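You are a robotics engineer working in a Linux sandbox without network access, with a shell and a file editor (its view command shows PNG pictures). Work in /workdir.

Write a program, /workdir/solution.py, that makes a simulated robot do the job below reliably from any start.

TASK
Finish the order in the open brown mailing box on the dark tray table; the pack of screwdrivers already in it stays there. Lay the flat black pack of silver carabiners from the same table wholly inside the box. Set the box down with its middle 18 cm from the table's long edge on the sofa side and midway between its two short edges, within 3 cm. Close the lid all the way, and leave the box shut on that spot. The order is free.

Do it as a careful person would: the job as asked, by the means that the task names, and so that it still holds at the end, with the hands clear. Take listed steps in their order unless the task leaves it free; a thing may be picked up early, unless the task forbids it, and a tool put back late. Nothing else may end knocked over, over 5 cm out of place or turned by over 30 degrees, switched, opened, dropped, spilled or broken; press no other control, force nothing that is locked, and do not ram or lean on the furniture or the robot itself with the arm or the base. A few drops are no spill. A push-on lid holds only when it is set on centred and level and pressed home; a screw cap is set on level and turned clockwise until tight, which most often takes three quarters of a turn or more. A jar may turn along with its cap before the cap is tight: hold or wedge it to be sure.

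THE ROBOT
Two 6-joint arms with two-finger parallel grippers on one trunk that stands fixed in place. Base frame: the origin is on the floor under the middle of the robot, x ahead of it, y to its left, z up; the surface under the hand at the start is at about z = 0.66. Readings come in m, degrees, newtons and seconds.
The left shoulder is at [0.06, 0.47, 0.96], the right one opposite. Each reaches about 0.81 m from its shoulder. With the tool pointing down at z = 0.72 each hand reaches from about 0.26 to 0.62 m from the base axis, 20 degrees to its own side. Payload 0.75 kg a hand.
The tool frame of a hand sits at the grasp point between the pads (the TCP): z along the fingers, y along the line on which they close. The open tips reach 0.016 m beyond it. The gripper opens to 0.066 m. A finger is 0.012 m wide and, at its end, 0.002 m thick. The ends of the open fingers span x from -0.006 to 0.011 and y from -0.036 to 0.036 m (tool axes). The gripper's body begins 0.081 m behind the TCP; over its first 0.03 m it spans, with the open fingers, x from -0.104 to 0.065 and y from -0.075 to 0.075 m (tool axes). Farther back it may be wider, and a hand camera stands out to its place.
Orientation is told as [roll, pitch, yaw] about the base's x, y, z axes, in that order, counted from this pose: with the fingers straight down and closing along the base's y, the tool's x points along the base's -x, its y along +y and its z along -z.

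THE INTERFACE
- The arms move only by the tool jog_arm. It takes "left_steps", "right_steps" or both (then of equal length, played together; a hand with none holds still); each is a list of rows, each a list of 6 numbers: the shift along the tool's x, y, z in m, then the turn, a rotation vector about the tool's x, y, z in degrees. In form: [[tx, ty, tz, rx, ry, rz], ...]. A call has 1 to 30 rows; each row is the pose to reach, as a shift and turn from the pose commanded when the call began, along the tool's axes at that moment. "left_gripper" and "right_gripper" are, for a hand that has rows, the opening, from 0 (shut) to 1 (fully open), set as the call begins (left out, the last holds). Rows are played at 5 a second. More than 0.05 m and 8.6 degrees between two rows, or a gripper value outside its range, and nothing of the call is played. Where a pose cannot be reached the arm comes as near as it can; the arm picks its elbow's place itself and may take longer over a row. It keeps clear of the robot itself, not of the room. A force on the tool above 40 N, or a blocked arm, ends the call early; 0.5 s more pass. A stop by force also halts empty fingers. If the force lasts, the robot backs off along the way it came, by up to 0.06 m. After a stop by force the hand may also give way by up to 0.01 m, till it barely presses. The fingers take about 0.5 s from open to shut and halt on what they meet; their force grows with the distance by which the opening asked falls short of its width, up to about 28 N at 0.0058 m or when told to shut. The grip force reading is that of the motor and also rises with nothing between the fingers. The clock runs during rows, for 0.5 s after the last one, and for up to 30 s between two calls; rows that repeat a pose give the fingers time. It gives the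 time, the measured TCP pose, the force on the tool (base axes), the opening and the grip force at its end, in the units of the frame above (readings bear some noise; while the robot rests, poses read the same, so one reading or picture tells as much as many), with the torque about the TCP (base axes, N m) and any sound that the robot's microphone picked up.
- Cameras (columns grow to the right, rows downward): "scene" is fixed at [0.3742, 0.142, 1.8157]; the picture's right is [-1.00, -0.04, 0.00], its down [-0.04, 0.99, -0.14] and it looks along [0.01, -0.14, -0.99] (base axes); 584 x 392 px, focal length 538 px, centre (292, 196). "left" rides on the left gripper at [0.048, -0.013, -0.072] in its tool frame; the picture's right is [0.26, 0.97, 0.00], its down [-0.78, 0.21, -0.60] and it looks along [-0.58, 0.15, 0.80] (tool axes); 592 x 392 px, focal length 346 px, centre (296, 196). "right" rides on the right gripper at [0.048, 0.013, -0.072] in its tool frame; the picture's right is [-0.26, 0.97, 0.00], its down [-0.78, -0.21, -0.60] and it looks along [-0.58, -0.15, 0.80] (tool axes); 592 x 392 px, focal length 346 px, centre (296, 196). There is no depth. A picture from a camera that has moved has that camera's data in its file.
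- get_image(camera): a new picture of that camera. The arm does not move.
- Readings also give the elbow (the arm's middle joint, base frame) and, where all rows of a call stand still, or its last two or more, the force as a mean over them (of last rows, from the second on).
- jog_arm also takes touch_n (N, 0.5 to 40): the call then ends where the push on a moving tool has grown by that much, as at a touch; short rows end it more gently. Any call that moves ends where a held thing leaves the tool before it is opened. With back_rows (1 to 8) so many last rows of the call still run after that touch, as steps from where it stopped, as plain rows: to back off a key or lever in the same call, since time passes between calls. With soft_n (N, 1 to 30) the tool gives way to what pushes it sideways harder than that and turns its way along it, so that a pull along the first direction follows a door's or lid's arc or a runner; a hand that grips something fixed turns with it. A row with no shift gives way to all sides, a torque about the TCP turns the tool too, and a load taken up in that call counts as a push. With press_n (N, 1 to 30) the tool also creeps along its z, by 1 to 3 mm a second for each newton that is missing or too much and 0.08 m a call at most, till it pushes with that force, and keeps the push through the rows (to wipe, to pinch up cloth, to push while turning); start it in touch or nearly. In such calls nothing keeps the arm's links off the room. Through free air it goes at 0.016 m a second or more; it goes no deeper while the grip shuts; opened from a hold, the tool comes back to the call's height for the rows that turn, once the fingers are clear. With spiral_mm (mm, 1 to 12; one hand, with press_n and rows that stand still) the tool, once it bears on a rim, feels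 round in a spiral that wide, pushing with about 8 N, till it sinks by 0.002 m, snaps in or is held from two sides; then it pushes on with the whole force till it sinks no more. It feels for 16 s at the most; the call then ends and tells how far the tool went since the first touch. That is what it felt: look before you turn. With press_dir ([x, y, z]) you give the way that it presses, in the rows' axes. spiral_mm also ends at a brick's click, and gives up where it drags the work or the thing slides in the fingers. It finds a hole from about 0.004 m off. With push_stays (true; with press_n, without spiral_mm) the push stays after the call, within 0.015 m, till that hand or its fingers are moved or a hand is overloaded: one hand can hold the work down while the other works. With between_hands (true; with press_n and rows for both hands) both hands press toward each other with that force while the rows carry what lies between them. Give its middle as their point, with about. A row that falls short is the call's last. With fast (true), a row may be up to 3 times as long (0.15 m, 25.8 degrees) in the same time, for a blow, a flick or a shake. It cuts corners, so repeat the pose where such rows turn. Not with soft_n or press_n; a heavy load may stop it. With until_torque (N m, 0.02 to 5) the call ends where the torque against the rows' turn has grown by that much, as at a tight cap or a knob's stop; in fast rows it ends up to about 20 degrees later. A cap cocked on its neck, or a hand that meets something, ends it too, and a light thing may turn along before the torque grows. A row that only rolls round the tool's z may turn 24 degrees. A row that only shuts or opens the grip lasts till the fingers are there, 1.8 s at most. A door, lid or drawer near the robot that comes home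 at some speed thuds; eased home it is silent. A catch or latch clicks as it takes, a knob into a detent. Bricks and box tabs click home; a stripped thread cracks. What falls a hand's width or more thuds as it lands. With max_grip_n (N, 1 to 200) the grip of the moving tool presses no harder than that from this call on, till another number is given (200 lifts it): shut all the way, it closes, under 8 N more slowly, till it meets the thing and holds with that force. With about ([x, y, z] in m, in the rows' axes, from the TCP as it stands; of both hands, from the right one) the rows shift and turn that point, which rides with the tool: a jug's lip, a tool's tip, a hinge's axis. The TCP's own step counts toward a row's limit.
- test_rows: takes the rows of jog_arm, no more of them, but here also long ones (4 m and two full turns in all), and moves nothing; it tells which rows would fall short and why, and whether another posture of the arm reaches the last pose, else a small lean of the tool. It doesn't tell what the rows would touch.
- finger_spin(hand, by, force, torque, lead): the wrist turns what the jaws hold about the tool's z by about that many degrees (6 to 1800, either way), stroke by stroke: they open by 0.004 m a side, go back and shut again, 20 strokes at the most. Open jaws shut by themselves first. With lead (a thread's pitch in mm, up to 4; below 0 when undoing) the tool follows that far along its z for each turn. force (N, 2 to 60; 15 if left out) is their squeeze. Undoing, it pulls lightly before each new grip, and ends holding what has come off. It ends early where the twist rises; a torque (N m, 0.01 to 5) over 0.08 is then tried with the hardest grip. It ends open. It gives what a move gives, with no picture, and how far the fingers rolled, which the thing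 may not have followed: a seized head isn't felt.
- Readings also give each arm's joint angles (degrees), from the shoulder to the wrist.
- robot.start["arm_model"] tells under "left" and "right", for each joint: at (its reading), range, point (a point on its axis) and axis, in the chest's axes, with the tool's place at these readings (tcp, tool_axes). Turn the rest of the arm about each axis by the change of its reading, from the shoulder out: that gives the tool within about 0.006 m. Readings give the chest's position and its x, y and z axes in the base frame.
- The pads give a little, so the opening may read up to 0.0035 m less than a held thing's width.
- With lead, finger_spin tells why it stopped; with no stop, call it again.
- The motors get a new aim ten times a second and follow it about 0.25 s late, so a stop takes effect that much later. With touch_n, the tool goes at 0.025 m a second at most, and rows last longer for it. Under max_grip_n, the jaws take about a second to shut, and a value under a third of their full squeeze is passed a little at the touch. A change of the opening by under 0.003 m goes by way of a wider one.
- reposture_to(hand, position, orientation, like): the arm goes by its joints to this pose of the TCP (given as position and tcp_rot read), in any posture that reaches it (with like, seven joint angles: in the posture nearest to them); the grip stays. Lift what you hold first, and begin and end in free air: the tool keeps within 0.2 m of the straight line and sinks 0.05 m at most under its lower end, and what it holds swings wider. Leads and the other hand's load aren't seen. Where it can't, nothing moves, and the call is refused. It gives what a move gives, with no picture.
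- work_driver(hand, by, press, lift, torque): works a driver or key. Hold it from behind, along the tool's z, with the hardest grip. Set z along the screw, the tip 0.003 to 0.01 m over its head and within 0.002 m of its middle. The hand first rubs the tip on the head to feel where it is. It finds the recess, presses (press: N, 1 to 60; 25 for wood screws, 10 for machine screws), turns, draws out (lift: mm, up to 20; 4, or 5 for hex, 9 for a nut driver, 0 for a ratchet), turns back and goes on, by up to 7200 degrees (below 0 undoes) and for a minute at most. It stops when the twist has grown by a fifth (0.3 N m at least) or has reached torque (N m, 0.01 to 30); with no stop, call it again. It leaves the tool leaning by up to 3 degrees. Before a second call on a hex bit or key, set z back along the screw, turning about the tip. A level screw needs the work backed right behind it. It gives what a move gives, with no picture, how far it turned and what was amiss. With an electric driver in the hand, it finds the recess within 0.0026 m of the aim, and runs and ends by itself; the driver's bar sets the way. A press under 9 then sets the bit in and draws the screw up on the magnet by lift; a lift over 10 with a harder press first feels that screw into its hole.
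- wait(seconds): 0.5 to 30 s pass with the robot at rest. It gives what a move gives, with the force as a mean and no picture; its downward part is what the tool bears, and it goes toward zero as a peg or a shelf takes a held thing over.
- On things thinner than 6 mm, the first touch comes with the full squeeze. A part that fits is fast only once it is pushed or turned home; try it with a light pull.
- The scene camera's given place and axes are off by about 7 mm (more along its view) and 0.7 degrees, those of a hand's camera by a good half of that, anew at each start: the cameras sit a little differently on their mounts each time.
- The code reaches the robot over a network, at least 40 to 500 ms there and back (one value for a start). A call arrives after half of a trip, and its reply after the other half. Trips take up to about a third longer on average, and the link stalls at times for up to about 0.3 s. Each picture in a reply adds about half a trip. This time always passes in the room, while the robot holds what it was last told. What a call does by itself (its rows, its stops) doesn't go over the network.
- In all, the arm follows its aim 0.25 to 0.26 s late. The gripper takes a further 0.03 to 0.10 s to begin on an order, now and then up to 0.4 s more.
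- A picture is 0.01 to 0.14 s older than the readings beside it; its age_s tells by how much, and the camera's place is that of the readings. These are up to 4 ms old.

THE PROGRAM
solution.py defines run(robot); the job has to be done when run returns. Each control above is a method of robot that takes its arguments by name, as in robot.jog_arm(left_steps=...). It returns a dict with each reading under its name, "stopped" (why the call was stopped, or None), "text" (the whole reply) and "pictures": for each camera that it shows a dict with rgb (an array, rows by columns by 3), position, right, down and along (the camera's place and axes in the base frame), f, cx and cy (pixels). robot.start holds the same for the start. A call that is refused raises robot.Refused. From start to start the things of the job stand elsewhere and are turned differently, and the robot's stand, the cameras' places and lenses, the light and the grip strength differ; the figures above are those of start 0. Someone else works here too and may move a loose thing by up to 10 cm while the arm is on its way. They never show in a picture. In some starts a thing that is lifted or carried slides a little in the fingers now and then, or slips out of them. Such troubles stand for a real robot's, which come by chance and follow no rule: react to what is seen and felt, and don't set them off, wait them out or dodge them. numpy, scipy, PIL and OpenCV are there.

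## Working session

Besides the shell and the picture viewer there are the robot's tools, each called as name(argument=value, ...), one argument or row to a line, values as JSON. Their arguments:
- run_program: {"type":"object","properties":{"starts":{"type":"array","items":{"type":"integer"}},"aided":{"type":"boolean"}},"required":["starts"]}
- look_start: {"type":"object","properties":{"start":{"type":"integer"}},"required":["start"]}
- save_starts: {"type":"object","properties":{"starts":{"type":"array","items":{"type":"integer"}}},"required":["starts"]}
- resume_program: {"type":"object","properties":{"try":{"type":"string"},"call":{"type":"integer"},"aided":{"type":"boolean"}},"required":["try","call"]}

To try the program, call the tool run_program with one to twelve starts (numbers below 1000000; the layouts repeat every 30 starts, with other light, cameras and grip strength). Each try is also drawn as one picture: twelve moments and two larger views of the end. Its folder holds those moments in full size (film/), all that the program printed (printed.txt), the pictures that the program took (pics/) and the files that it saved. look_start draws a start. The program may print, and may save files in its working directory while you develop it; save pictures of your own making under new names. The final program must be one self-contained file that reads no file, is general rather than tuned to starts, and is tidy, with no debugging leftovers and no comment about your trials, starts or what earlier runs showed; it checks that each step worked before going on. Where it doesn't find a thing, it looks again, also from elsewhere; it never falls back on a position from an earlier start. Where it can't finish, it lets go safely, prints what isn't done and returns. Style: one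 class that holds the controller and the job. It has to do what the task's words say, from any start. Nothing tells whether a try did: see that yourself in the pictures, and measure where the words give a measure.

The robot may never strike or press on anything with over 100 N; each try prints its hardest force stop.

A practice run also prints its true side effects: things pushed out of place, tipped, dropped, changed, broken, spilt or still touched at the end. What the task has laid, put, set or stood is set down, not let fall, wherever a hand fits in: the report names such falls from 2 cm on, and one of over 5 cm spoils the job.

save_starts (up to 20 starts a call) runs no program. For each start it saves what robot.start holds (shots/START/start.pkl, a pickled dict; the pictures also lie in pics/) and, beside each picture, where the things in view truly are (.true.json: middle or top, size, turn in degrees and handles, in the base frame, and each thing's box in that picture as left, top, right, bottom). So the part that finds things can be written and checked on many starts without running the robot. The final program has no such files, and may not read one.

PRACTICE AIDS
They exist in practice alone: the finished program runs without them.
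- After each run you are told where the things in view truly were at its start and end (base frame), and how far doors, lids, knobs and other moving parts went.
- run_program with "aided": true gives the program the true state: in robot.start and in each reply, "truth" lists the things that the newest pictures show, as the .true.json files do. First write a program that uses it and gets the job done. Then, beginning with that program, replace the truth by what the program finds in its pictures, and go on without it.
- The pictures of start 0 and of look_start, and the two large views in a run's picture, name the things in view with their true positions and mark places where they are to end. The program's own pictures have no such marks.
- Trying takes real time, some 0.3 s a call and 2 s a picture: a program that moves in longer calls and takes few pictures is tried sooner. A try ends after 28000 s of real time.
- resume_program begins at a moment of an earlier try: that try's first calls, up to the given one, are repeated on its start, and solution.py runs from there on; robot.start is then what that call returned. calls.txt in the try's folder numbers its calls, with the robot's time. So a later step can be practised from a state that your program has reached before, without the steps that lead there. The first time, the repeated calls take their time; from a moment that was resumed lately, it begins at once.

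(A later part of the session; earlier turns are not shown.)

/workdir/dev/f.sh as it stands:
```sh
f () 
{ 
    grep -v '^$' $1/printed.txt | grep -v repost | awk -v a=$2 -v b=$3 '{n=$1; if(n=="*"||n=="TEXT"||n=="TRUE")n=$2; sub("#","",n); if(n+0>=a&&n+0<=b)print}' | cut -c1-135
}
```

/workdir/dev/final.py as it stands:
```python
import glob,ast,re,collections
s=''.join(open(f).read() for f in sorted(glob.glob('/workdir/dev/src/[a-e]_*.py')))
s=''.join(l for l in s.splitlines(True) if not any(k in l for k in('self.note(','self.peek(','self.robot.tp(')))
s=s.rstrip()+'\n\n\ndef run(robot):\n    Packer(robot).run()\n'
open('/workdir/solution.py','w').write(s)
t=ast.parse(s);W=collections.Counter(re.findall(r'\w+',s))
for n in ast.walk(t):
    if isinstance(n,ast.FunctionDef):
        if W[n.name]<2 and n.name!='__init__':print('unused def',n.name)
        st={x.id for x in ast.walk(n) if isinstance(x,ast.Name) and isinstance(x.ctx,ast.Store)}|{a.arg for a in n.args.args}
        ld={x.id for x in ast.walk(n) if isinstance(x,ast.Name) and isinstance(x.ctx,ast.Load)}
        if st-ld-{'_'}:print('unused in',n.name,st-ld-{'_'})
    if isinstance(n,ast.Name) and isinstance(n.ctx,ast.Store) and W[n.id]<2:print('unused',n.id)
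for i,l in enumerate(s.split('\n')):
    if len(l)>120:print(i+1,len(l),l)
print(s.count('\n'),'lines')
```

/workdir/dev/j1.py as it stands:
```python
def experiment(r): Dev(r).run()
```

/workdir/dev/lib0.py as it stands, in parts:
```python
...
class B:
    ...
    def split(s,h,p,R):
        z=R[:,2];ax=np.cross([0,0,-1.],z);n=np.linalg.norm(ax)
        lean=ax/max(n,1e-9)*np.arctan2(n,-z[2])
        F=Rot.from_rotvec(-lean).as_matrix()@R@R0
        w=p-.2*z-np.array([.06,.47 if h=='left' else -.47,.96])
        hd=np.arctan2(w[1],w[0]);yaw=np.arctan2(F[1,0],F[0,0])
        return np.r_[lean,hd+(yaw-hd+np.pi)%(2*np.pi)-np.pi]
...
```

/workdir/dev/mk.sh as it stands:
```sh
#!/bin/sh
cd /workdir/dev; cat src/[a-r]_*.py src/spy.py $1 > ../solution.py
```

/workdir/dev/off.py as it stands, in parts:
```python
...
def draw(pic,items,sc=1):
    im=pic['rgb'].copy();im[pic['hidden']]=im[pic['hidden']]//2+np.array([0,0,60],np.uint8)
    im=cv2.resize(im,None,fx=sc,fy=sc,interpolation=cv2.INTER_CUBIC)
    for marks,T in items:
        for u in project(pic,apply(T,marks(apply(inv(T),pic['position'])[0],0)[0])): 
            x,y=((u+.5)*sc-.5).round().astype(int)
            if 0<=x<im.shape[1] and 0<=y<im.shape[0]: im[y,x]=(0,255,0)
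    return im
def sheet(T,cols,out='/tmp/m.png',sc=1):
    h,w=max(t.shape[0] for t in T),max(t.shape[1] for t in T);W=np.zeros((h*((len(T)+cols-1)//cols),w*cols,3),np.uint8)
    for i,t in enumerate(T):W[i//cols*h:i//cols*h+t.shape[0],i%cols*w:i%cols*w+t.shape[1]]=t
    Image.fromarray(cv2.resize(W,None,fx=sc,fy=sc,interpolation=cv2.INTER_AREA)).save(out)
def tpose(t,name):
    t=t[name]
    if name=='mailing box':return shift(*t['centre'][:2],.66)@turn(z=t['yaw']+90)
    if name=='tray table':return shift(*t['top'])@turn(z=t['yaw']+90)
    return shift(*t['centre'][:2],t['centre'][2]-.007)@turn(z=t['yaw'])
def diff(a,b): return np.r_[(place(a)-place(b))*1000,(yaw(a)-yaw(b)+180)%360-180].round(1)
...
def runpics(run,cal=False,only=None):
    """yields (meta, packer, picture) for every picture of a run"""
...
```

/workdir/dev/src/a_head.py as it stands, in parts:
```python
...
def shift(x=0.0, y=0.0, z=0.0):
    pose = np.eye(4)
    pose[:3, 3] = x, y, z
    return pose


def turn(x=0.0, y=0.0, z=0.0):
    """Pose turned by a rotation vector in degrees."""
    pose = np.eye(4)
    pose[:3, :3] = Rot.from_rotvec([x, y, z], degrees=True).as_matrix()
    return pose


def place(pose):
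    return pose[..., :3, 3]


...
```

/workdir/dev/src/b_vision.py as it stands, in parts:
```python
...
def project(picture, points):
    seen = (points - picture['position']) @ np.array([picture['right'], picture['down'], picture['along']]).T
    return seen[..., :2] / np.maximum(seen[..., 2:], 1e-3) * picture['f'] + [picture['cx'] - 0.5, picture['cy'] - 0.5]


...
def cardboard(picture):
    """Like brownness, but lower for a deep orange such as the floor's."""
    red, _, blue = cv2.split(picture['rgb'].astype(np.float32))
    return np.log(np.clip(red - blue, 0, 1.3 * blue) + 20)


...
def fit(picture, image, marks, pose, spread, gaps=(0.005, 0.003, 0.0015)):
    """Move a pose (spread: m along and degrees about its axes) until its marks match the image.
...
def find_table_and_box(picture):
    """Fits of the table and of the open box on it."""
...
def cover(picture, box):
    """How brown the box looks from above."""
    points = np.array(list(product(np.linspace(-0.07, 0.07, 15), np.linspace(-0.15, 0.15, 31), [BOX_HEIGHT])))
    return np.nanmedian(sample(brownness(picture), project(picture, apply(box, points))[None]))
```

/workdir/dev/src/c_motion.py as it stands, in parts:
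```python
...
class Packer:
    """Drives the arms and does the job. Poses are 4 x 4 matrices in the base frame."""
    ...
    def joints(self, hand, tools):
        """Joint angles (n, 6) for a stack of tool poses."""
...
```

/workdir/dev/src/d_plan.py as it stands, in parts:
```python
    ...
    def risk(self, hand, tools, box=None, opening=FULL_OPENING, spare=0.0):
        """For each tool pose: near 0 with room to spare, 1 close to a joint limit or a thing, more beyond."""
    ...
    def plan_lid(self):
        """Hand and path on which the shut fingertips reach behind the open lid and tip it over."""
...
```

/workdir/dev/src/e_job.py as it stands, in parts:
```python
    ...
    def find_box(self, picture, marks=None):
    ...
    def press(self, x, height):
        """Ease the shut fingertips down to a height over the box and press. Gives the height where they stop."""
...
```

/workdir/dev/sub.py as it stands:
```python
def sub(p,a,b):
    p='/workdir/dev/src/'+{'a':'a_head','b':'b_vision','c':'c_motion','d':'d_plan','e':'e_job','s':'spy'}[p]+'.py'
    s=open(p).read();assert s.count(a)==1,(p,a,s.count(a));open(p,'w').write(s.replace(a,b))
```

```bash
cd /workdir/dev; python3 s.py 035
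```

```text
132 drag9:r1 o5 lay25:r Yl-160 lay36:r Xl-30 lay49:r o21 a a Yl+138 Xl-89 lid p81 !106FORCE p92 p94 p92 | b0.39 p0.52 s0.46
1001 drag9:l2 o10 lay25:l Yl-100 lay36:l o11 a Xl-55 Yl-42 Yl-15 lid p93 p93 Yl+139 Xl-50 | b0.43 p0.62 s0.52
1002 drag9:r1 drag22:r3 o13 lay39:r Yl-160 lay50:r o18 a a Yl+142 Xl-102 lid p95 p92 | b0.52 p0.63 s0.31
1003 drag9:r4 drag19:r5 o8 drag36:l1 o18 lay56:l Xr-60 lay69:l o26 a a Xr-53 Yl-21 Yr+16 lid p95 p92 | b0.67 p0.57 s0.48
1004 drag9:r1 drag22:r3 o5 lay40:r o14 a Xr-62 Yr+19 lid p94 p89 | b0.72 p0.61 s0.48
1005 drag9:r1 o11 lay27:r o13 a Xr-66 lid p97 p93 | b0.71 p0.50 s0.50
1006 drag9:l2 o15 lay27:l o28 a a Xl-103 Yl-18 Yl-16 lid p93 p90 | b0.57 p0.65 s0.44
1007 drag9:r1 o10 lay29:r o8 a Xl-82 Yr+14 Yl-10 lid p93 !94 thud p91 | b0.78 p0.56 s0.53
1008 drag9:r1 o16 lay25:r Yl-160 lay36:r o19 a a Yr+126 Xl-105 Yl-13 Yr+18 lid p93 !113 thud p92 | b0.78 p0.34 s0.48
1009 drag9:l1 o16 lay25:l o16 a Xl-61 Xl-20 Yl-16 lid p97 !90 thud p90 | b0.77 p0.67 s0.49
1010 drag9:r1 o4 lay26:r o22 a a Xr-78 lid p98 p94 | b0.64 p0.63 s0.42
1011 drag9:r2 o6 lay26:r o20 a a Xr-69 Yl+12 lid p97 p93 | b0.67 p0.56 s0.44
```

```bash
cd /workdir/runs; . ../dev/f.sh; f 035_start132 98 122; grep -h TEXT 035_start132/printed.txt;  grep -h -B3 ' press' 03[135]_*/printed.txt | grep -v 'TEXT' | python3 -c "
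import sys,re
F=[float(m[1]) for m in re.finditer(r', (-?[\d.]+)\] op',sys.stdin.read())];print(sorted(F)[-16:])"
```

```text
* 98 box [0.500 0.159 0.660 y-7 t0] 0.706 1.000 
  #100 t298 left to [0.569 0.151 0.814] err mm [-0.4 -1.  -3.4] 0.2 deg F [-1.3, 0.9, 4.0] op 0.0 
  #101 t301 left to [0.569 0.151 0.789] err mm [-4.   1.3 -6.8] 1.3 deg F [0.2, 0.2, 4.3] op 0.0 
  #103 t306 left to [0.569 0.151 0.814] err mm [ -3.4   0.6 -11.6] 0.9 deg F [0.1, 0.5, -8.8] op 0.0 
* 103 press 0.081 
  #105 t310 left to [0.429 0.167 0.814] err mm [ -5.5   2.6 -10.6] 1.5 deg F [14.2, -11.3, -5.3] op 0.0 
  TEXT 106 ['stopped in row 28 (left hand): the force on the tool passed its limit at 40 N (the readings are from after the stop); the 
  #106 t316 left to [0.429 0.167 0.75 ] err mm [ 0.2 -1.9 18.8] 0.4 deg F [-0.6, 1.3, -0.3] op 0.0 STOP
  #108 t322 left to [0.429 0.167 0.814] err mm [ 1.2 -0.6 -5.5] 0.5 deg F [-0.6, -0.3, -9.3] op 0.0 
* 108 press 0.092 
  #109 t327 left to [0.24 0.5  1.1 ] err mm [-3.1 -0.1 -8.5] 0.6 deg F [9.5, -0.5, 5.3] op 0.0 
* 111 box [0.475 0.151 0.660 y-5 t0] 0.892 1.000 
  #113 t337 left to [0.545 0.145 0.814] err mm [-0.7  0.9 -1.8] 0.3 deg F [-11.6, 6.9, 2.8] op 0.0 
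  #114 t340 left to [0.545 0.145 0.789] err mm [-3.7  1.6 -5. ] 1.0 deg F [0.3, 0.9, 3.9] op 0.0 
  #116 t346 left to [0.545 0.145 0.814] err mm [-0.9  0.1 -6.5] 0.3 deg F [-1.8, 0.0, -8.2] op 0.0 
* 116 press 0.094 
  #118 t350 left to [0.404 0.158 0.814] err mm [-2.8  1.4 -8. ] 0.7 deg F [12.9, -11.2, -4.9] op 0.0 
  #119 t355 left to [0.404 0.158 0.763] err mm [-1.9  0.2  5.2] 0.0 deg F [-5.4, 4.8, 23.2] op 0.0 
  #121 t360 left to [0.404 0.158 0.814] err mm [ 1.5 -0.1 -5.7] 0.2 deg F [-0.4, -0.8, -8.8] op 0.0 
* 121 press 0.092 
  #122 t366 left to [0.24 0.5  1.1 ] err mm [-3.  -0.5 -7.1] 0.7 deg F [7.3, -1.1, 2.8] op 0.0 
  TEXT 106 ['stopped in row 28 (left hand): the force on the tool passed its limit at 40 N (the readings are from after the stop); the commanded pose is now the measured one']
[19.3, 19.4, 19.4, 19.6, 19.6, 20.0, 20.0, 20.4, 20.6, 20.7, 21.1, 21.7, 22.7, 23.2, 32.3, 34.4]
```

```bash
cd /workdir/dev; . ./f.sh; f ../runs/035_start132 87 98 | grep '^\*'; cat > /tmp/t.py <<'EOF'
import sys; sys.path.insert(0,'/workdir/dev')
from off import *
T=[]
for m,b,p in runpics('/workdir/runs/035_start132',only=[98,111]):
    B=m['fits'][0][1][0];im=draw(p,[(wall_marks,B)],2);c=(project(p,place(B))*2).astype(int);T.append(im[c[1]-160:c[1]+120,c[0]-200:c[0]+200])
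sheet(T,2)
EOF
python3 /tmp/t.py
```

```text
* 88 box [0.466 0.161 0.660 y-6 t0] 0.594 1.000 
* 88 error [ 0.0051 -0.0015] 
* 89 box [0.466 0.161 0.660 y-6 t0] 0.591 1.000 
* 89 lid 8.730 left 
* 92 box [0.466 0.161 0.660 y-6 t0] 0.591 1.000 
* 98 box [0.500 0.159 0.660 y-7 t0] 0.706 1.000 
```

View /tmp/m.png

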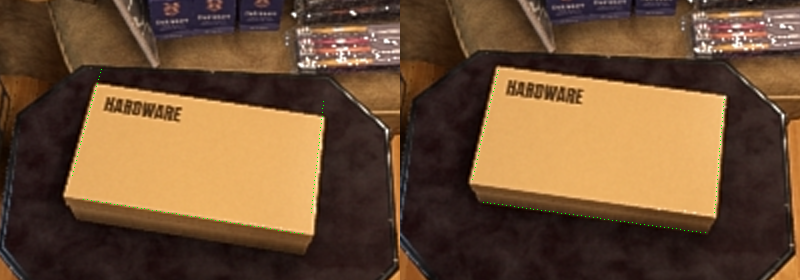

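```bash
cd /workdir/dev; export OMP_NUM_THREADS=1; cat > /tmp/t.py <<'EOF'
import sys; sys.path.insert(0,'/workdir/dev')
from off import *
import re
from multiprocessing import Pool
def job(d):
    L=open(d+'/printed.txt').read().split('\n');i=[k for k,l in enumerate(L) if re.match(r'\* \d+ press',l)]
    if not i:return
    ns=[int(l.split()[1]) for l in L[:i[0]] if re.match(r'\* \d+ box',l)]
    P={m['n']:(m,b,p) for m,b,p in runpics(d,only=ns[-3:])}
    R=[d[-12:]]
    for n in (ns[-1],ns[-3]):
        m,b,p=P[n];o=[]
        b.box=m['box'];b.table=m['table'];b.note=lambda t,*a:o.append(a)
        b.find_box(p,shut_box_marks)
        R+=[o[0][1],norm(diff(o[0][0],m['box'])[:2]),cover(p,b.box)-cover(P[ns[-3]][2],m['box'])]
    return R
R=[r for r in Pool(2).map(job,sorted(glob.glob('/workdir/runs/03[135]_*')+glob.glob('/workdir/runs/02[45]_*'))) if r]
A=np.array([r[1:] for r in R]);print(len(A));print(np.sort(A,0)[[0,1,2,-3,-2,-1]].round(2))
EOF
python3 /tmp/t.py; grep -h '^\* [0-9]* lid' ../runs/03[135]*/printed.txt | awk '{print $4}' | sort -n | tail -8 | tr '\n' ' '
```

```text
50
[[ 0.48  0.64  1.02  0.46  0.1  -0.03]
 [ 0.54  0.71  1.03  0.47  0.22 -0.03]
 [ 0.68  0.92  1.08  0.5   0.22 -0.03]
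 [ 0.97  4.17  1.41  0.76  2.53  0.03]
 [ 0.97  5.43  1.42  0.77  3.18  0.03]
 [ 0.98 10.01  1.45  0.78 12.82  0.03]]
0.820 0.821 0.853 0.905 8.730 11.242 11.246 11.371 
```

```bash
cd /workdir/dev; cat > /tmp/ed.py <<'EOF'
import sys; sys.path.insert(0,'/workdir/dev')
from sub import sub
sub('e','marks=wall_marks','marks=shut_box_marks')
sub('e','self.press(0.07,','self.press(0.06,')
sub('e','self.press(-0.075, hinge - 0.007)','self.press(-0.067, hinge - 0.006)')
sub('e','if front < hinge + tolerance:','if -0.016 < front - hinge < tolerance:')
EOF
python3 /tmp/ed.py; grep '^\* [0-9]* lid' ../runs/03[135]*/printed.txt | awk '$4>1'; cat > /tmp/t.py <<'EOF'
import sys; sys.path.insert(0,'/workdir/dev')
from off import *
import off
b=Packer(types.SimpleNamespace(start=off._d0));o=[];b.note=lambda t,*a:o.append(a)
for x,y,a in ((.466,.161,-6),(.477,.05,0),(.477,.05,7),(.477,-.05,0),(.49,-.05,5),(.49,.05,-5),(.49,.0,0),(.427,0,0),(.427,-.05,7)):
    b.box=shift(x,y,.66)@turn(z=a);h,p=b.plan_lid();print(x,y,a,round(o[-1][0],1),h,np.degrees(b.joints(h,p[:2])).round().tolist(),b.risk(h,p[:2],opening=0,spare=.012),(inv(b.box)@p[1])[:3,2:].T.round(2).tolist())
EOF
python3 /tmp/t.py
```

```text
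../runs/031_start108/printed.txt:* 97 lid 11.246 right 
../runs/035_start1002/printed.txt:* 90 lid 11.371 right 
../runs/035_start1008/printed.txt:* 96 lid 11.242 left 
../runs/035_start132/printed.txt:* 89 lid 8.730 left 
0.466 0.161 -6 8.7 left [[-9.0, -40.0, 40.0, -21.0, 77.0, -120.0], [-12.0, -33.0, 41.0, -22.0, 68.0, -120.0]] [0.058 8.052] [[0.21, -0.37, -0.91], [0.16, 0.14, 0.25]]
0.477 0.05 0 2.8 left [[-2.0, -22.0, 33.0, -66.0, 83.0, -81.0], [-9.0, -17.0, 30.0, -67.0, 76.0, -82.0]] [0.445 2.095] [[0.0, -0.91, -0.42], [0.16, 0.15, 0.24]]
0.477 0.05 7 0.8 left [[-1.0, -35.0, 57.0, -69.0, 74.0, 108.0], [-8.0, -29.0, 53.0, -72.0, 67.0, 107.0]] [0.001 0.524] [[0.0, -0.91, -0.42], [0.16, 0.14, 0.24]]
0.477 -0.05 0 2.8 right [[2.0, -22.0, 33.0, 66.0, 83.0, 81.0], [9.0, -17.0, 30.0, 67.0, 76.0, 82.0]] [0.446 2.108] [[0.0, 0.91, -0.42], [0.16, -0.15, 0.24]]
0.49 -0.05 5 6.9 left [[-11.0, -26.0, 41.0, -68.0, 70.0, -83.0], [-18.0, -15.0, 26.0, -67.0, 65.0, -89.0]] [0.028 6.596] [[0.0, -0.91, -0.42], [0.16, 0.15, 0.24]]
0.49 0.05 -5 7.0 right [[11.0, -26.0, 41.0, 68.0, 70.0, 83.0], [18.0, -15.0, 26.0, 67.0, 65.0, 89.0]] [0.029 6.713] [[0.0, 0.91, -0.42], [0.16, -0.15, 0.24]]
0.49 0.0 0 11.2 left [[-9.0, -35.0, 57.0, -73.0, 60.0, 102.0], [-16.0, -25.0, 44.0, -73.0, 55.0, 97.0]] [ 0.014 10.799] [[0.23, -0.88, -0.42], [0.16, 0.14, 0.24]]
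0.427 0 0 0.8 left [[-8.0, -34.0, 56.0, -69.0, 74.0, 107.0], [-15.0, -28.0, 50.0, -71.0, 67.0, 105.0]] [0.001 0.524] [[0.0, -0.91, -0.42], [0.16, 0.14, 0.24]]
0.427 -0.05 7 0.8 left [[-13.0, -42.0, 71.0, -75.0, 62.0, 111.0], [-20.0, -34.0, 62.0, -78.0, 56.0, 108.0]] [0.    0.522] [[0.0, -0.91, -0.42], [0.16, 0.14, 0.24]]
```

```bash
cd /workdir/dev; python3 final.py; ./mk.sh j1.py
```

```text
1114 lines
```

run_program(
  starts=[1012,1013,1014,1015,1016,1017,1018,1019,1020,1021,1022,1031],
)

```text
start 1012: the program ran to its end; ended at 238 s after 82 calls; force stops 0; side effects: none; picture: runs/036_start1012/film.png
truly, at the start (base frame, m): carabiner pack middle [0.303, -0.116, 0.667], turned -106.0 degrees; mailing box middle [0.536, -0.038, 0.704], turned -90.0 degrees; tray table top [0.407, -0.05, 0.66], turned -90.0 degrees; mailing box lid middle [0.646, -0.038, 0.855], turned to 100.0 degrees (shut 0.0, open 100.0)
truly, at the end (base frame, m): mailing box middle [0.434, -0.042, 0.704], turned -92.0 degrees; mailing box lid middle [0.419, -0.042, 0.748], turned to -0.0 degrees (shut 0.0, open 100.0)
truly, parts that move: mailing box lid turns from 0 (shut) to 100 (open) degrees: 100 at the start, -0 to 100 on the way, -0 at the end

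start 1013: the program ran to its end; ended at 259 s after 96 calls; force stops 0; side effects: none; picture: runs/036_start1013/film.png
truly, at the start (base frame, m): carabiner pack middle [0.264, -0.093, 0.667], turned 179.0 degrees; mailing box middle [0.498, 0.012, 0.704], turned -90.0 degrees; tray table top [0.407, 0.0, 0.66], turned -90.0 degrees; mailing box lid middle [0.608, 0.012, 0.855], turned to 100.0 degrees (shut 0.0, open 100.0); screwdriver pack middle [0.496, 0.012, 0.678], turned 0.0 degrees
truly, at the end (base frame, m): mailing box middle [0.426, 0.006, 0.704], turned -90.0 degrees; mailing box lid middle [0.411, 0.006, 0.748], turned to -0.0 degrees (shut 0.0, open 100.0)
truly, parts that move: mailing box lid turns from 0 (shut) to 100 (open) degrees: 100 at the start, -0 to 100 on the way, -0 at the end

start 1014: the program ran to its end; ended at 280 s after 101 calls; force stops 0; side effects: none; picture: runs/036_start1014/film.png
truly, at the start (base frame, m): carabiner pack middle [0.284, -0.096, 0.667], turned 86.0 degrees; mailing box middle [0.538, -0.02, 0.704], turned -90.0 degrees; tray table top [0.407, 0.0, 0.66], turned -90.0 degrees; mailing box lid middle [0.648, -0.02, 0.855], turned to 100.0 degrees (shut 0.0, open 100.0)
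truly, at the end (base frame, m): mailing box middle [0.428, 0.005, 0.704], turned -92.0 degrees; mailing box lid middle [0.413, 0.005, 0.748], turned to -0.0 degrees (shut 0.0, open 100.0)
truly, parts that move: mailing box lid turns from 0 (shut) to 100 (open) degrees: 100 at the start, -0 to 100 on the way, -0 at the end

start 1015: the program ran to its end; ended at 281 s after 92 calls; force stops 0; side effects: none; picture: runs/036_start1015/film.png
truly, at the start (base frame, m): carabiner pack middle [0.273, -0.117, 0.667], turned 10.0 degrees; mailing box middle [0.496, 0.017, 0.704], turned -90.0 degrees; tray table top [0.407, 0.0, 0.66], turned -90.0 degrees; mailing box lid middle [0.606, 0.017, 0.855], turned to 100.0 degrees (shut 0.0, open 100.0); screwdriver pack middle [0.494, 0.017, 0.678], turned 0.0 degrees
truly, at the end (base frame, m): carabiner pack middle [0.428, -0.062, 0.699], turned -1.0 degrees; mailing box middle [0.43, -0.003, 0.704], turned -91.0 degrees; mailing box lid middle [0.415, -0.002, 0.748], turned to -0.0 degrees (shut 0.0, open 100.0)
truly, parts that move: mailing box lid turns from 0 (shut) to 100 (open) degrees: 100 at the start, -0 to 100 on the way, -0 at the end

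start 1016: the program ran to its end; ended at 246 s after 91 calls; force stops 0; side effects: none; picture: runs/036_start1016/film.png
truly, at the start (base frame, m): carabiner pack middle [0.3, -0.056, 0.667], turned -3.0 degrees; mailing box middle [0.503, -0.015, 0.704], turned -90.0 degrees; tray table top [0.407, 0.0, 0.66], turned -90.0 degrees; mailing box lid middle [0.613, -0.015, 0.855], turned to 100.0 degrees (shut 0.0, open 100.0); screwdriver pack middle [0.501, -0.015, 0.678], turned 0.0 degrees
truly, at the end (base frame, m): carabiner pack middle [0.412, -0.063, 0.699], turned -1.0 degrees; mailing box middle [0.415, -0.004, 0.704], turned -92.0 degrees; tray table top [0.407, 0.0, 0.66], turned -90.0 degrees; mailing box lid middle [0.401, -0.003, 0.748], turned to -0.0 degrees (shut 0.0, open 100.0)
truly, parts that move: mailing box lid turns from 0 (shut) to 100 (open) degrees: 100 at the start, -0 to 100 on the way, -0 at the end

start 1017: the program ran to its end; ended at 367 s after 136 calls; force stops 0; side effects: none; picture: runs/036_start1017/film.png
truly, at the start (base frame, m): carabiner pack middle [0.34, -0.13, 0.667], turned 0.0 degrees; mailing box middle [0.529, -0.033, 0.704], turned -90.0 degrees; mailing box lid middle [0.639, -0.033, 0.855], turned to 100.0 degrees (shut 0.0, open 100.0); screwdriver pack middle [0.527, -0.033, 0.678], turned 0.0 degrees
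truly, at the end (base frame, m): carabiner pack middle [0.478, -0.112, 0.699], turned -2.0 degrees; mailing box middle [0.476, -0.052, 0.704], turned -92.0 degrees; mailing box lid middle [0.462, -0.051, 0.748], turned to -0.0 degrees (shut 0.0, open 100.0)
truly, parts that move: mailing box lid turns from 0 (shut) to 100 (open) degrees: 100 at the start, -0 to 100 on the way, -0 at the end

start 1018: the program ran to its end; ended at 241 s after 79 calls; force stops 0; side effects: none; picture: runs/036_start1018/film.png
truly, at the start (base frame, m): carabiner pack middle [0.291, -0.02, 0.667], turned -14.0 degrees; mailing box middle [0.543, 0.039, 0.704], turned -90.0 degrees; tray table top [0.407, 0.05, 0.66], turned -90.0 degrees; mailing box lid middle [0.653, 0.039, 0.855], turned to 100.0 degrees (shut 0.0, open 100.0); screwdriver pack middle [0.541, 0.039, 0.678], turned 0.0 degrees
truly, at the end (base frame, m): carabiner pack middle [0.426, -0.02, 0.699], turned 1.0 degrees; mailing box middle [0.423, 0.039, 0.704], turned -88.0 degrees; mailing box lid middle [0.408, 0.039, 0.748], turned to -0.0 degrees (shut 0.0, open 100.0)
truly, parts that move: mailing box lid turns from 0 (shut) to 100 (open) degrees: 100 at the start, -0 to 100 on the way, -0 at the end

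start 1019: the program ran to its end; ended at 329 s after 112 calls; force stops 0; side effects: none; picture: runs/036_start1019/film.png
truly, at the start (base frame, m): carabiner pack middle [0.294, -0.043, 0.667], turned 137.0 degrees; mailing box middle [0.541, -0.045, 0.704], turned -90.0 degrees; tray table top [0.407, -0.05, 0.66], turned -90.0 degrees; mailing box lid middle [0.651, -0.045, 0.855], turned to 100.0 degrees (shut 0.0, open 100.0); screwdriver pack middle [0.539, -0.045, 0.678], turned 0.0 degrees
truly, at the end (base frame, m): mailing box middle [0.428, -0.039, 0.704], turned -87.0 degrees; mailing box lid middle [0.413, -0.04, 0.748], turned to -0.0 degrees (shut 0.0, open 100.0)
truly, parts that move: mailing box lid turns from 0 (shut) to 100 (open) degrees: 100 at the start, -0 to 100 on the way, -0 at the end

start 1020: the program ran to its end; ended at 317 s after 115 calls; force stops 0; side effects: none; picture: runs/036_start1020/film.png
truly, at the start (base frame, m): carabiner pack middle [0.283, -0.104, 0.667], turned -92.0 degrees; mailing box middle [0.51, 0.017, 0.704], turned -90.0 degrees; tray table top [0.407, 0.0, 0.66], turned -90.0 degrees; mailing box lid middle [0.62, 0.017, 0.855], turned to 100.0 degrees (shut 0.0, open 100.0); screwdriver pack middle [0.508, 0.017, 0.678], turned 0.0 degrees
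truly, at the end (base frame, m): mailing box middle [0.43, 0.002, 0.704], turned -84.0 degrees; mailing box lid middle [0.415, 0.0, 0.748], turned to -0.0 degrees (shut 0.0, open 100.0)
truly, parts that move: mailing box lid turns from 0 (shut) to 100 (open) degrees: 100 at the start, -0 to 100 on the way, -0 at the end

start 1021: the program ran to its end; ended at 247 s after 91 calls; force stops 0; side effects: none; picture: runs/036_start1021/film.png
truly, at the start (base frame, m): carabiner pack middle [0.299, -0.149, 0.667], turned -177.0 degrees; mailing box middle [0.496, 0.016, 0.704], turned -90.0 degrees; tray table top [0.407, 0.0, 0.66], turned -90.0 degrees; mailing box lid middle [0.606, 0.016, 0.855], turned to 100.0 degrees (shut 0.0, open 100.0); screwdriver pack middle [0.494, 0.016, 0.678], turned 0.0 degrees
truly, at the end (base frame, m): mailing box middle [0.428, 0.01, 0.704], turned -93.0 degrees; mailing box lid middle [0.413, 0.011, 0.748], turned to -0.0 degrees (shut 0.0, open 100.0)
truly, parts that move: mailing box lid turns from 0 (shut) to 100 (open) degrees: 100 at the start, -0 to 100 on the way, -0 at the end

start 1022: the program ran to its end; ended at 221 s after 83 calls; force stops 0; side effects: none; picture: runs/036_start1022/film.png
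truly, at the start (base frame, m): carabiner pack middle [0.265, -0.057, 0.667], turned 4.0 degrees; mailing box middle [0.477, 0.056, 0.704], turned -90.0 degrees; tray table top [0.407, 0.05, 0.66], turned -90.0 degrees; mailing box lid middle [0.587, 0.056, 0.855], turned to 100.0 degrees (shut 0.0, open 100.0); screwdriver pack middle [0.475, 0.056, 0.678], turned 0.0 degrees
truly, at the end (base frame, m): carabiner pack middle [0.431, -0.004, 0.699], turned 1.0 degrees; mailing box middle [0.43, 0.056, 0.704], turned -89.0 degrees; mailing box lid middle [0.415, 0.056, 0.748], turned to -0.0 degrees (shut 0.0, open 100.0)
truly, parts that move: mailing box lid turns from 0 (shut) to 100 (open) degrees: 100 at the start, -0 to 100 on the way, -0 at the end

start 1031: the program ran to its end; ended at 414 s after 149 calls; force stops 1, the hardest at 40 N; side effects: none; picture: runs/036_start1031/film.png
truly, at the start (base frame, m): carabiner pack middle [0.276, 0.165, 0.667], turned -132.0 degrees; mailing box middle [0.325, 0.407, 0.704], turned -45.0 degrees; tray table top [0.252, 0.323, 0.66], turned -45.0 degrees; mailing box lid middle [0.403, 0.485, 0.855], turned to 100.0 degrees (shut 0.0, open 100.0); tape measure card middle [0.548, -0.689, 0.806], turned -45.0 degrees; tape measure middle [0.514, -0.722, 0.822], turned -45.0 degrees; tape measure middle [0.656, -0.581, 0.822], turned -45.0 degrees; tape measure card middle [0.689, -0.548, 0.806], turned -45.0 degrees
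truly, at the end (base frame, m): carabiner pack middle [0.265, 0.283, 0.699], turned -136.0 degrees; mailing box middle [0.24, 0.316, 0.704], turned -46.0 degrees; mailing box lid middle [0.229, 0.306, 0.748], turned to -0.0 degrees (shut 0.0, open 100.0); blue-cord bungee jar middle [0.375, -0.862, 0.907], turned -45.0 degrees; strapped blue-cord bungee bundle middle [0.375, -0.862, 0.894], turned 43.0 degrees
truly, parts that move: mailing box lid turns from 0 (shut) to 100 (open) degrees: 100 at the start, -0 to 100 on the way, -0 at the end
```

```bash
cd /workdir/dev; python3 s.py 036
```

```text
1012 drag9:r1 o6 lay26:r o25 a a Xr-106 lid p92 p89 | b0.54 p0.56 s0.44
1013 drag9:r1 o3 lay28:r o18 a a Xl-73 Xl+15 lid !86 thud p91 p91 | b0.69 p0.63 s0.52
1014 drag9:r1 o7 lay26:r o12 a Xr-113 Yr+25 Xl-12 lid p100 p95 | b0.41 p0.47 s0.50
1015 drag9:l3 o6 lay28:l o8 a Xl-69 Yl-18 lid p95 p93 | b0.83 p0.38 s0.46
1016 drag9:l1 o7 lay25:l o16 a a Xr-81 Yr+13 lid !81 thud p90 p89 | b0.77 p0.52 s0.51
1017 drag9:r4 o24 drag20:r5 o26 !29reach drag36:l2 o19 lay54:l o31 a a Xr-56 Yl-16 Yr+21 Yr+16 lid p95 p89 | b0.61 p0.62 s0.50
1018 drag9:l1 o10 lay26:l o26 a Xl-122 lid p96 p93 | b0.53 p0.62 s0.49
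1019 drag9:r1 o36 drag21:r2 o36 drag38:r1 o38 lay55:r o25 a a Xr-121 lid p94 !106 thud p90 | b0.52 p0.52 s0.55
1020 drag9:r1 o15 drag25:r1 o18 lay40:r o22 a a Xl-84 Yl-26 Yl-23 lid !105 thud p92 p91 | b0.83 p0.31 s0.53
1021 drag9:r1 o22 drag20:r3 o19 lay35:r o16 a a Xl-72 lid p96 !86 thud p92 | b0.75 p0.55 s0.47
1022 drag9:l2 o14 lay29:l o18 a a Xl-49 lid p96 p92 | b0.78 p0.59 s0.53
1031 drag9:l2 o27 drag20:l4 o27 !31FORCE lay38:l Yl-120 lay49:l Xl+20 lay60:l Xl+20 lay71:l o36 a a lid !116 thud p92 p91 Yl+118 Yl+118 Xl-116 Xl+33 <<Stopped: the box is out of reach. Not done: set the box>> | b0.41 p0.63 s0.54
```

```bash
cd /workdir/runs; . ../dev/f.sh; f 036_start1031 7 8; f 036_start1031 36 72 | grep '^\* [0-9]* \(box\|shove\)'; f 036_start1031 100 150 | grep -v '0.24 0.5'
```

```text
* 7 table [0.237 0.304 0.699 y45 t0] 0.584 0.862 
* 8 box [0.312 0.387 0.660 y44 t0] 0.489 0.920 
* 37 box [0.312 0.387 0.660 y44 t0] 0.485 0.920 
* 38 shove 1.497 left 1 -0.120 
* 41 box [0.303 0.396 0.660 y44 t0] 0.562 0.581 
* 47 box [0.399 0.299 0.660 y44 t0] 0.571 1.000 
* 48 box [0.399 0.299 0.660 y44 t0] 0.569 1.000 
* 49 shove 0.005 left 0 0.020 
* 52 box [0.398 0.299 0.660 y45 t0] 0.471 0.644 
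* 58 box [0.400 0.300 0.660 y44 t0] 0.578 1.000 
* 59 box [0.400 0.300 0.660 y44 t0] 0.578 1.000 
* 60 shove 0.005 left 0 0.020 
* 63 box [0.390 0.309 0.660 y44 t0] 0.417 0.578 
* 69 box [0.416 0.309 0.660 y41 t0] 0.539 1.000 
* 70 box [0.416 0.309 0.660 y41 t0] 0.542 1.000 
* 101 box [0.409 0.318 0.660 y40 t0] 0.508 1.000 
* 102 pack [0.428 0.284 0.676 y-140 t2] 0.629 1.000 
* 102 error [-0.0097 -0.0119] 
* 103 box [0.408 0.318 0.660 y40 t0] 0.512 1.000 
* 103 lid 0.552 left 
  #105 t293 left to [0.449 0.519 0.989] err mm [1.1 0.9 2. ] 1.0 deg F [0.8, 0.0, 6.2] op 0.0 
* 106 box [0.409 0.318 0.660 y40 t0] 0.514 1.000 
  #107 t296 left to [0.449 0.519 0.909] err mm [-1.1  0.8  1.3] 0.4 deg F [0.5, 0.0, 5.5] op 0.0 
  #108 t302 left to [0.333 0.421 0.894] err mm [ 0.4  0.4 -0.5] 0.4 deg F [13.8, -1.2, -0.5] op 0.0 
  #109 t303 left to [0.333 0.421 0.954] err mm [-1.8 -0.2 -1.9] 0.2 deg F [2.5, -1.3, -9.0] op 0.0 
* 112 box [0.404 0.318 0.660 y40 t0] 0.488 1.000 
  #114 t314 left to [0.448 0.36  0.814] err mm [ 5.4 -1.   1.8] 0.9 deg F [-8.4, 3.2, 3.7] op 0.0 
  #115 t318 left to [0.448 0.36  0.789] err mm [ 0.3 -0.  -1.3] 0.8 deg F [1.6, -0.5, 6.4] op 0.0 
  TEXT 116 ['heard: thud']
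  #117 t323 left to [0.448 0.36  0.814] err mm [ 0.3 -0.4 -5.2] 0.6 deg F [-0.3, -0.6, -9.0] op 0.0 
* 117 press 0.092 
  #119 t329 left to [0.355 0.277 0.814] err mm [ 0.2 -0.2 -6.2] 0.7 deg F [11.9, -7.8, -6.5] op 0.0 
  #120 t334 left to [0.355 0.277 0.762] err mm [ 0.6 -0.2  5.2] 0.7 deg F [-5.5, 2.5, 34.5] op 0.0 
  #122 t340 left to [0.355 0.277 0.814] err mm [ 0.1  1.1 -5.5] 1.1 deg F [-0.2, 0.2, -11.0] op 0.0 
* 122 press 0.091 
* 125 box [0.402 0.316 0.660 y41 t0] 0.416 1.000 
* 125 error [-0.1138  0.1181] 
* 125 shove 0.135 left 1 0.118 
  #127 t354 left to [0.556 0.161 0.784] err mm [-1.9  0.3 -1.6] 0.4 deg F [3.6, -2.7, 4.5] op 0.0655 
* 128 box [0.391 0.343 0.660 y40 t0] 0.487 0.529 
* 131 box [0.402 0.316 0.660 y41 t0] 0.410 1.000 
* 131 error [-0.1137  0.118 ] 
* 131 shove 0.136 left 1 0.118 
  #133 t370 left to [0.556 0.161 0.784] err mm [-0.6  0.2 -1.8] 0.2 deg F [3.3, -2.0, 4.4] op 0.0655 
* 134 box [0.391 0.342 0.660 y40 t0] 0.483 0.529 
  #135 t374 left to [0.556 0.161 0.724] err mm [-1.2  0.8 -2. ] 0.6 deg F [-16.9, 9.7, 6.9] op 0.0655 
  #136 t380 left to [0.46  0.274 0.724] err mm [ 5.7 -3.5  1.5] 0.8 deg F [13.8, -8.1, -7.7] op 0.0655 
  #137 t382 left to [0.473 0.261 0.786] err mm [ 0.6  0.3 -1.4] 0.5 deg F [7.4, -4.3, -9.3] op 0.0655 
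* 140 box [0.322 0.412 0.660 y40 t0] 0.460 0.977 
* 140 error [-0.1157 -0.0073] 
* 140 shove 0.044 left 0 -0.116 
  #142 t395 left to [0.413 0.502 0.784] err mm [5.6 0.7 3.5] 1.1 deg F [1.3, 0.8, 6.1] op 0.0655 
* 143 box [0.327 0.417 0.660 y42 t0] 0.570 0.868 
  #144 t399 left to [0.413 0.502 0.724] err mm [5.9 1.7 4.1] 1.2 deg F [-2.3, 2.9, 11.5] op 0.0655 
  #145 t405 left to [0.302 0.407 0.724] err mm [11.3 -1.6  3.1] 1.7 deg F [11.8, 1.5, -5.4] op 0.0657 
  #146 t407 left to [0.323 0.414 0.787] err mm [-0.   1.3 -0.8] 0.1 deg F [8.6, -1.7, -11.6] op 0.0655 
* 149 box [0.215 0.309 0.660 y44 t0] 0.932 0.661 
* 149 error [ 0.0332 -0.0002] 
* 149 shove 1101190.249 left 0 0.033 
```

```bash
cd /workdir/dev; cat > /tmp/t.py <<'EOF'
import sys; sys.path.insert(0,'/workdir/dev')
from off import *
T=[];U=[]
for m,b,p in runpics('/workdir/runs/036_start1031',only=[103,125,140,149]):
    B=m['fits'][0][1][0];im=draw(p,[(shut_box_marks,B),(table_marks,m['table'])],2);c=(project(p,place(B))*2).astype(int);sl=np.s_[max(0,c[1]-180):c[1]+170,c[0]-180:c[0]+180];T.append(im[sl])
    g=cardboard(p);g=cv2.resize(((g-3)*110).clip(0,255).astype(np.uint8),None,fx=2,fy=2);U.append(np.dstack([g]*3)[sl])
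sheet(T+U,4)
EOF
python3 /tmp/t.py
```

```text
(no output)
```

View /tmp/m.png

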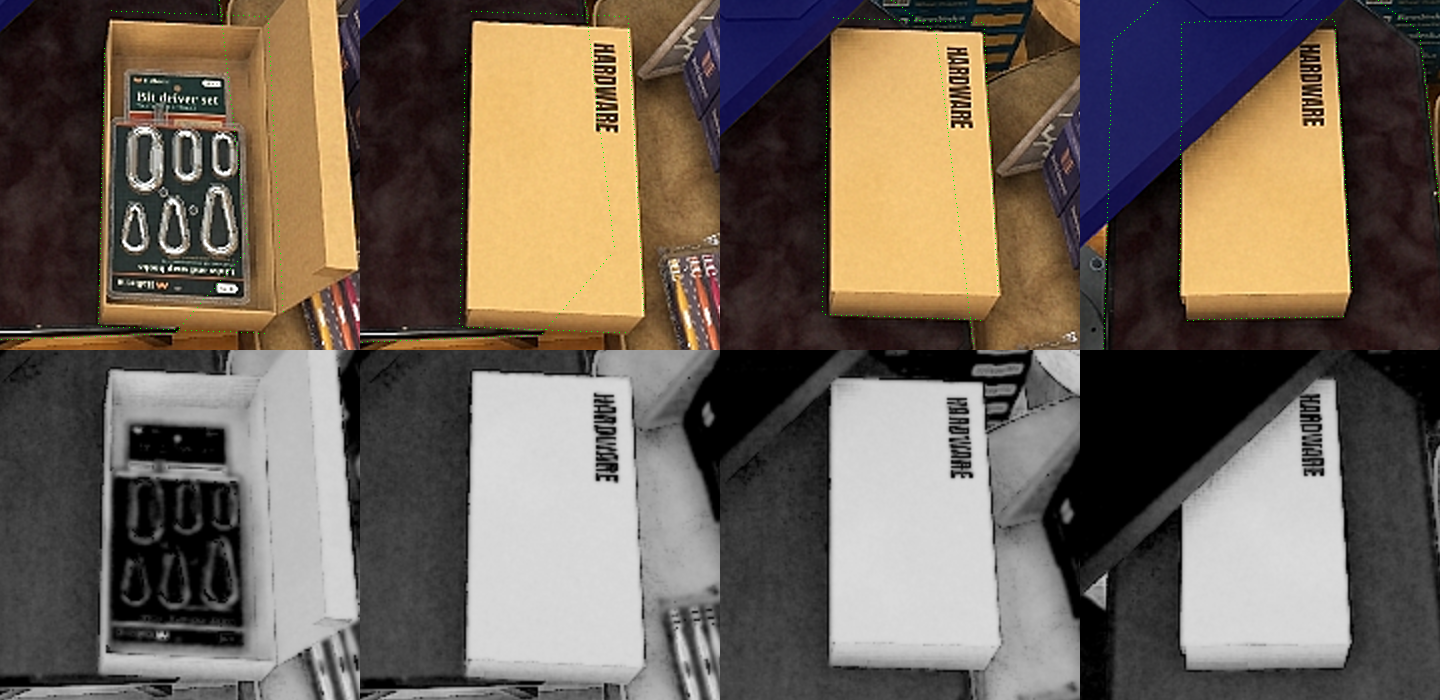

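```bash
cd /workdir/dev; export OMP_NUM_THREADS=1; cat > z1.py <<'EOF'
from off import *
from multiprocessing import Pool
cv2.setNumThreads(1)
def job(d):
    for m,b,p in runpics(d,only=[7]):
        t,bx=find_table_and_box(p)
        f2=fit(p,cardboard(p),box_marks,bx[0],(.005,.005,.015,0,0,1),(.004,.002,.002))
        L=m['layout'];p['rgb']=p['rgb'].copy()
        return m['start'],t,bx,f2,p,tpose(L,'mailing box')
R=Pool(2).map(job,sorted(glob.glob('/workdir/runs/03[1356]_*')+glob.glob('/workdir/runs/025_start[14]1')),1)
pickle.dump(R,open('z1.pkl','wb'))
for r in sorted(R,key=lambda r:r[0]%30):print(r[0]%30,*[round((x[0][2,3]-.66)*1000) for x in r[1:4]],end=' | ')
EOF
time python3 z1.py
```

```text
0 8 13 7 | 0 0 7 0 | 1 -1 9 1 | 1 -7 -4 -12 | 2 5 16 4 | 2 4 9 -3 | 3 2 13 4 | 4 -8 0 -3 | 5 -5 -1 -9 | 6 -8 2 -9 | 7 -9 0 -8 | 11 29 0 -5 | 11 17 -22 -29 | 11 25 -7 -11 | 11 47 3 7 | 11 39 -1 -2 | 12 -15 4 -9 | 12 -18 4 -8 | 13 -8 4 -10 | 14 -15 2 -8 | 15 -14 -10 -11 | 15 -11 6 -4 | 16 -18 4 -5 | 16 1 0 1 | 17 -10 8 -2 | 17 1 17 10 | 18 17 -8 -10 | 18 -3 3 -6 | 19 -13 0 -7 | 19 -3 5 -6 | 20 1 6 0 | 20 5 6 2 | 21 -5 -3 -8 | 21 -11 1 -12 | 22 -2 15 6 | 22 -1 13 4 | 23 14 19 13 | 23 -5 2 -11 | 24 1 11 2 | 24 8 -3 -8 | 25 -24 2 -12 | 25 11 16 10 | 26 -11 -1 -14 | 26 -9 -1 -4 | 27 11 9 -1 | 27 -5 1 -18 | 28 -6 3 4 | 28 -9 4 6 | 29 17 26 21 | 29 -9 8 1 | 
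real	1m36.807s
user	2m26.287s
sys	0m42.564s
```

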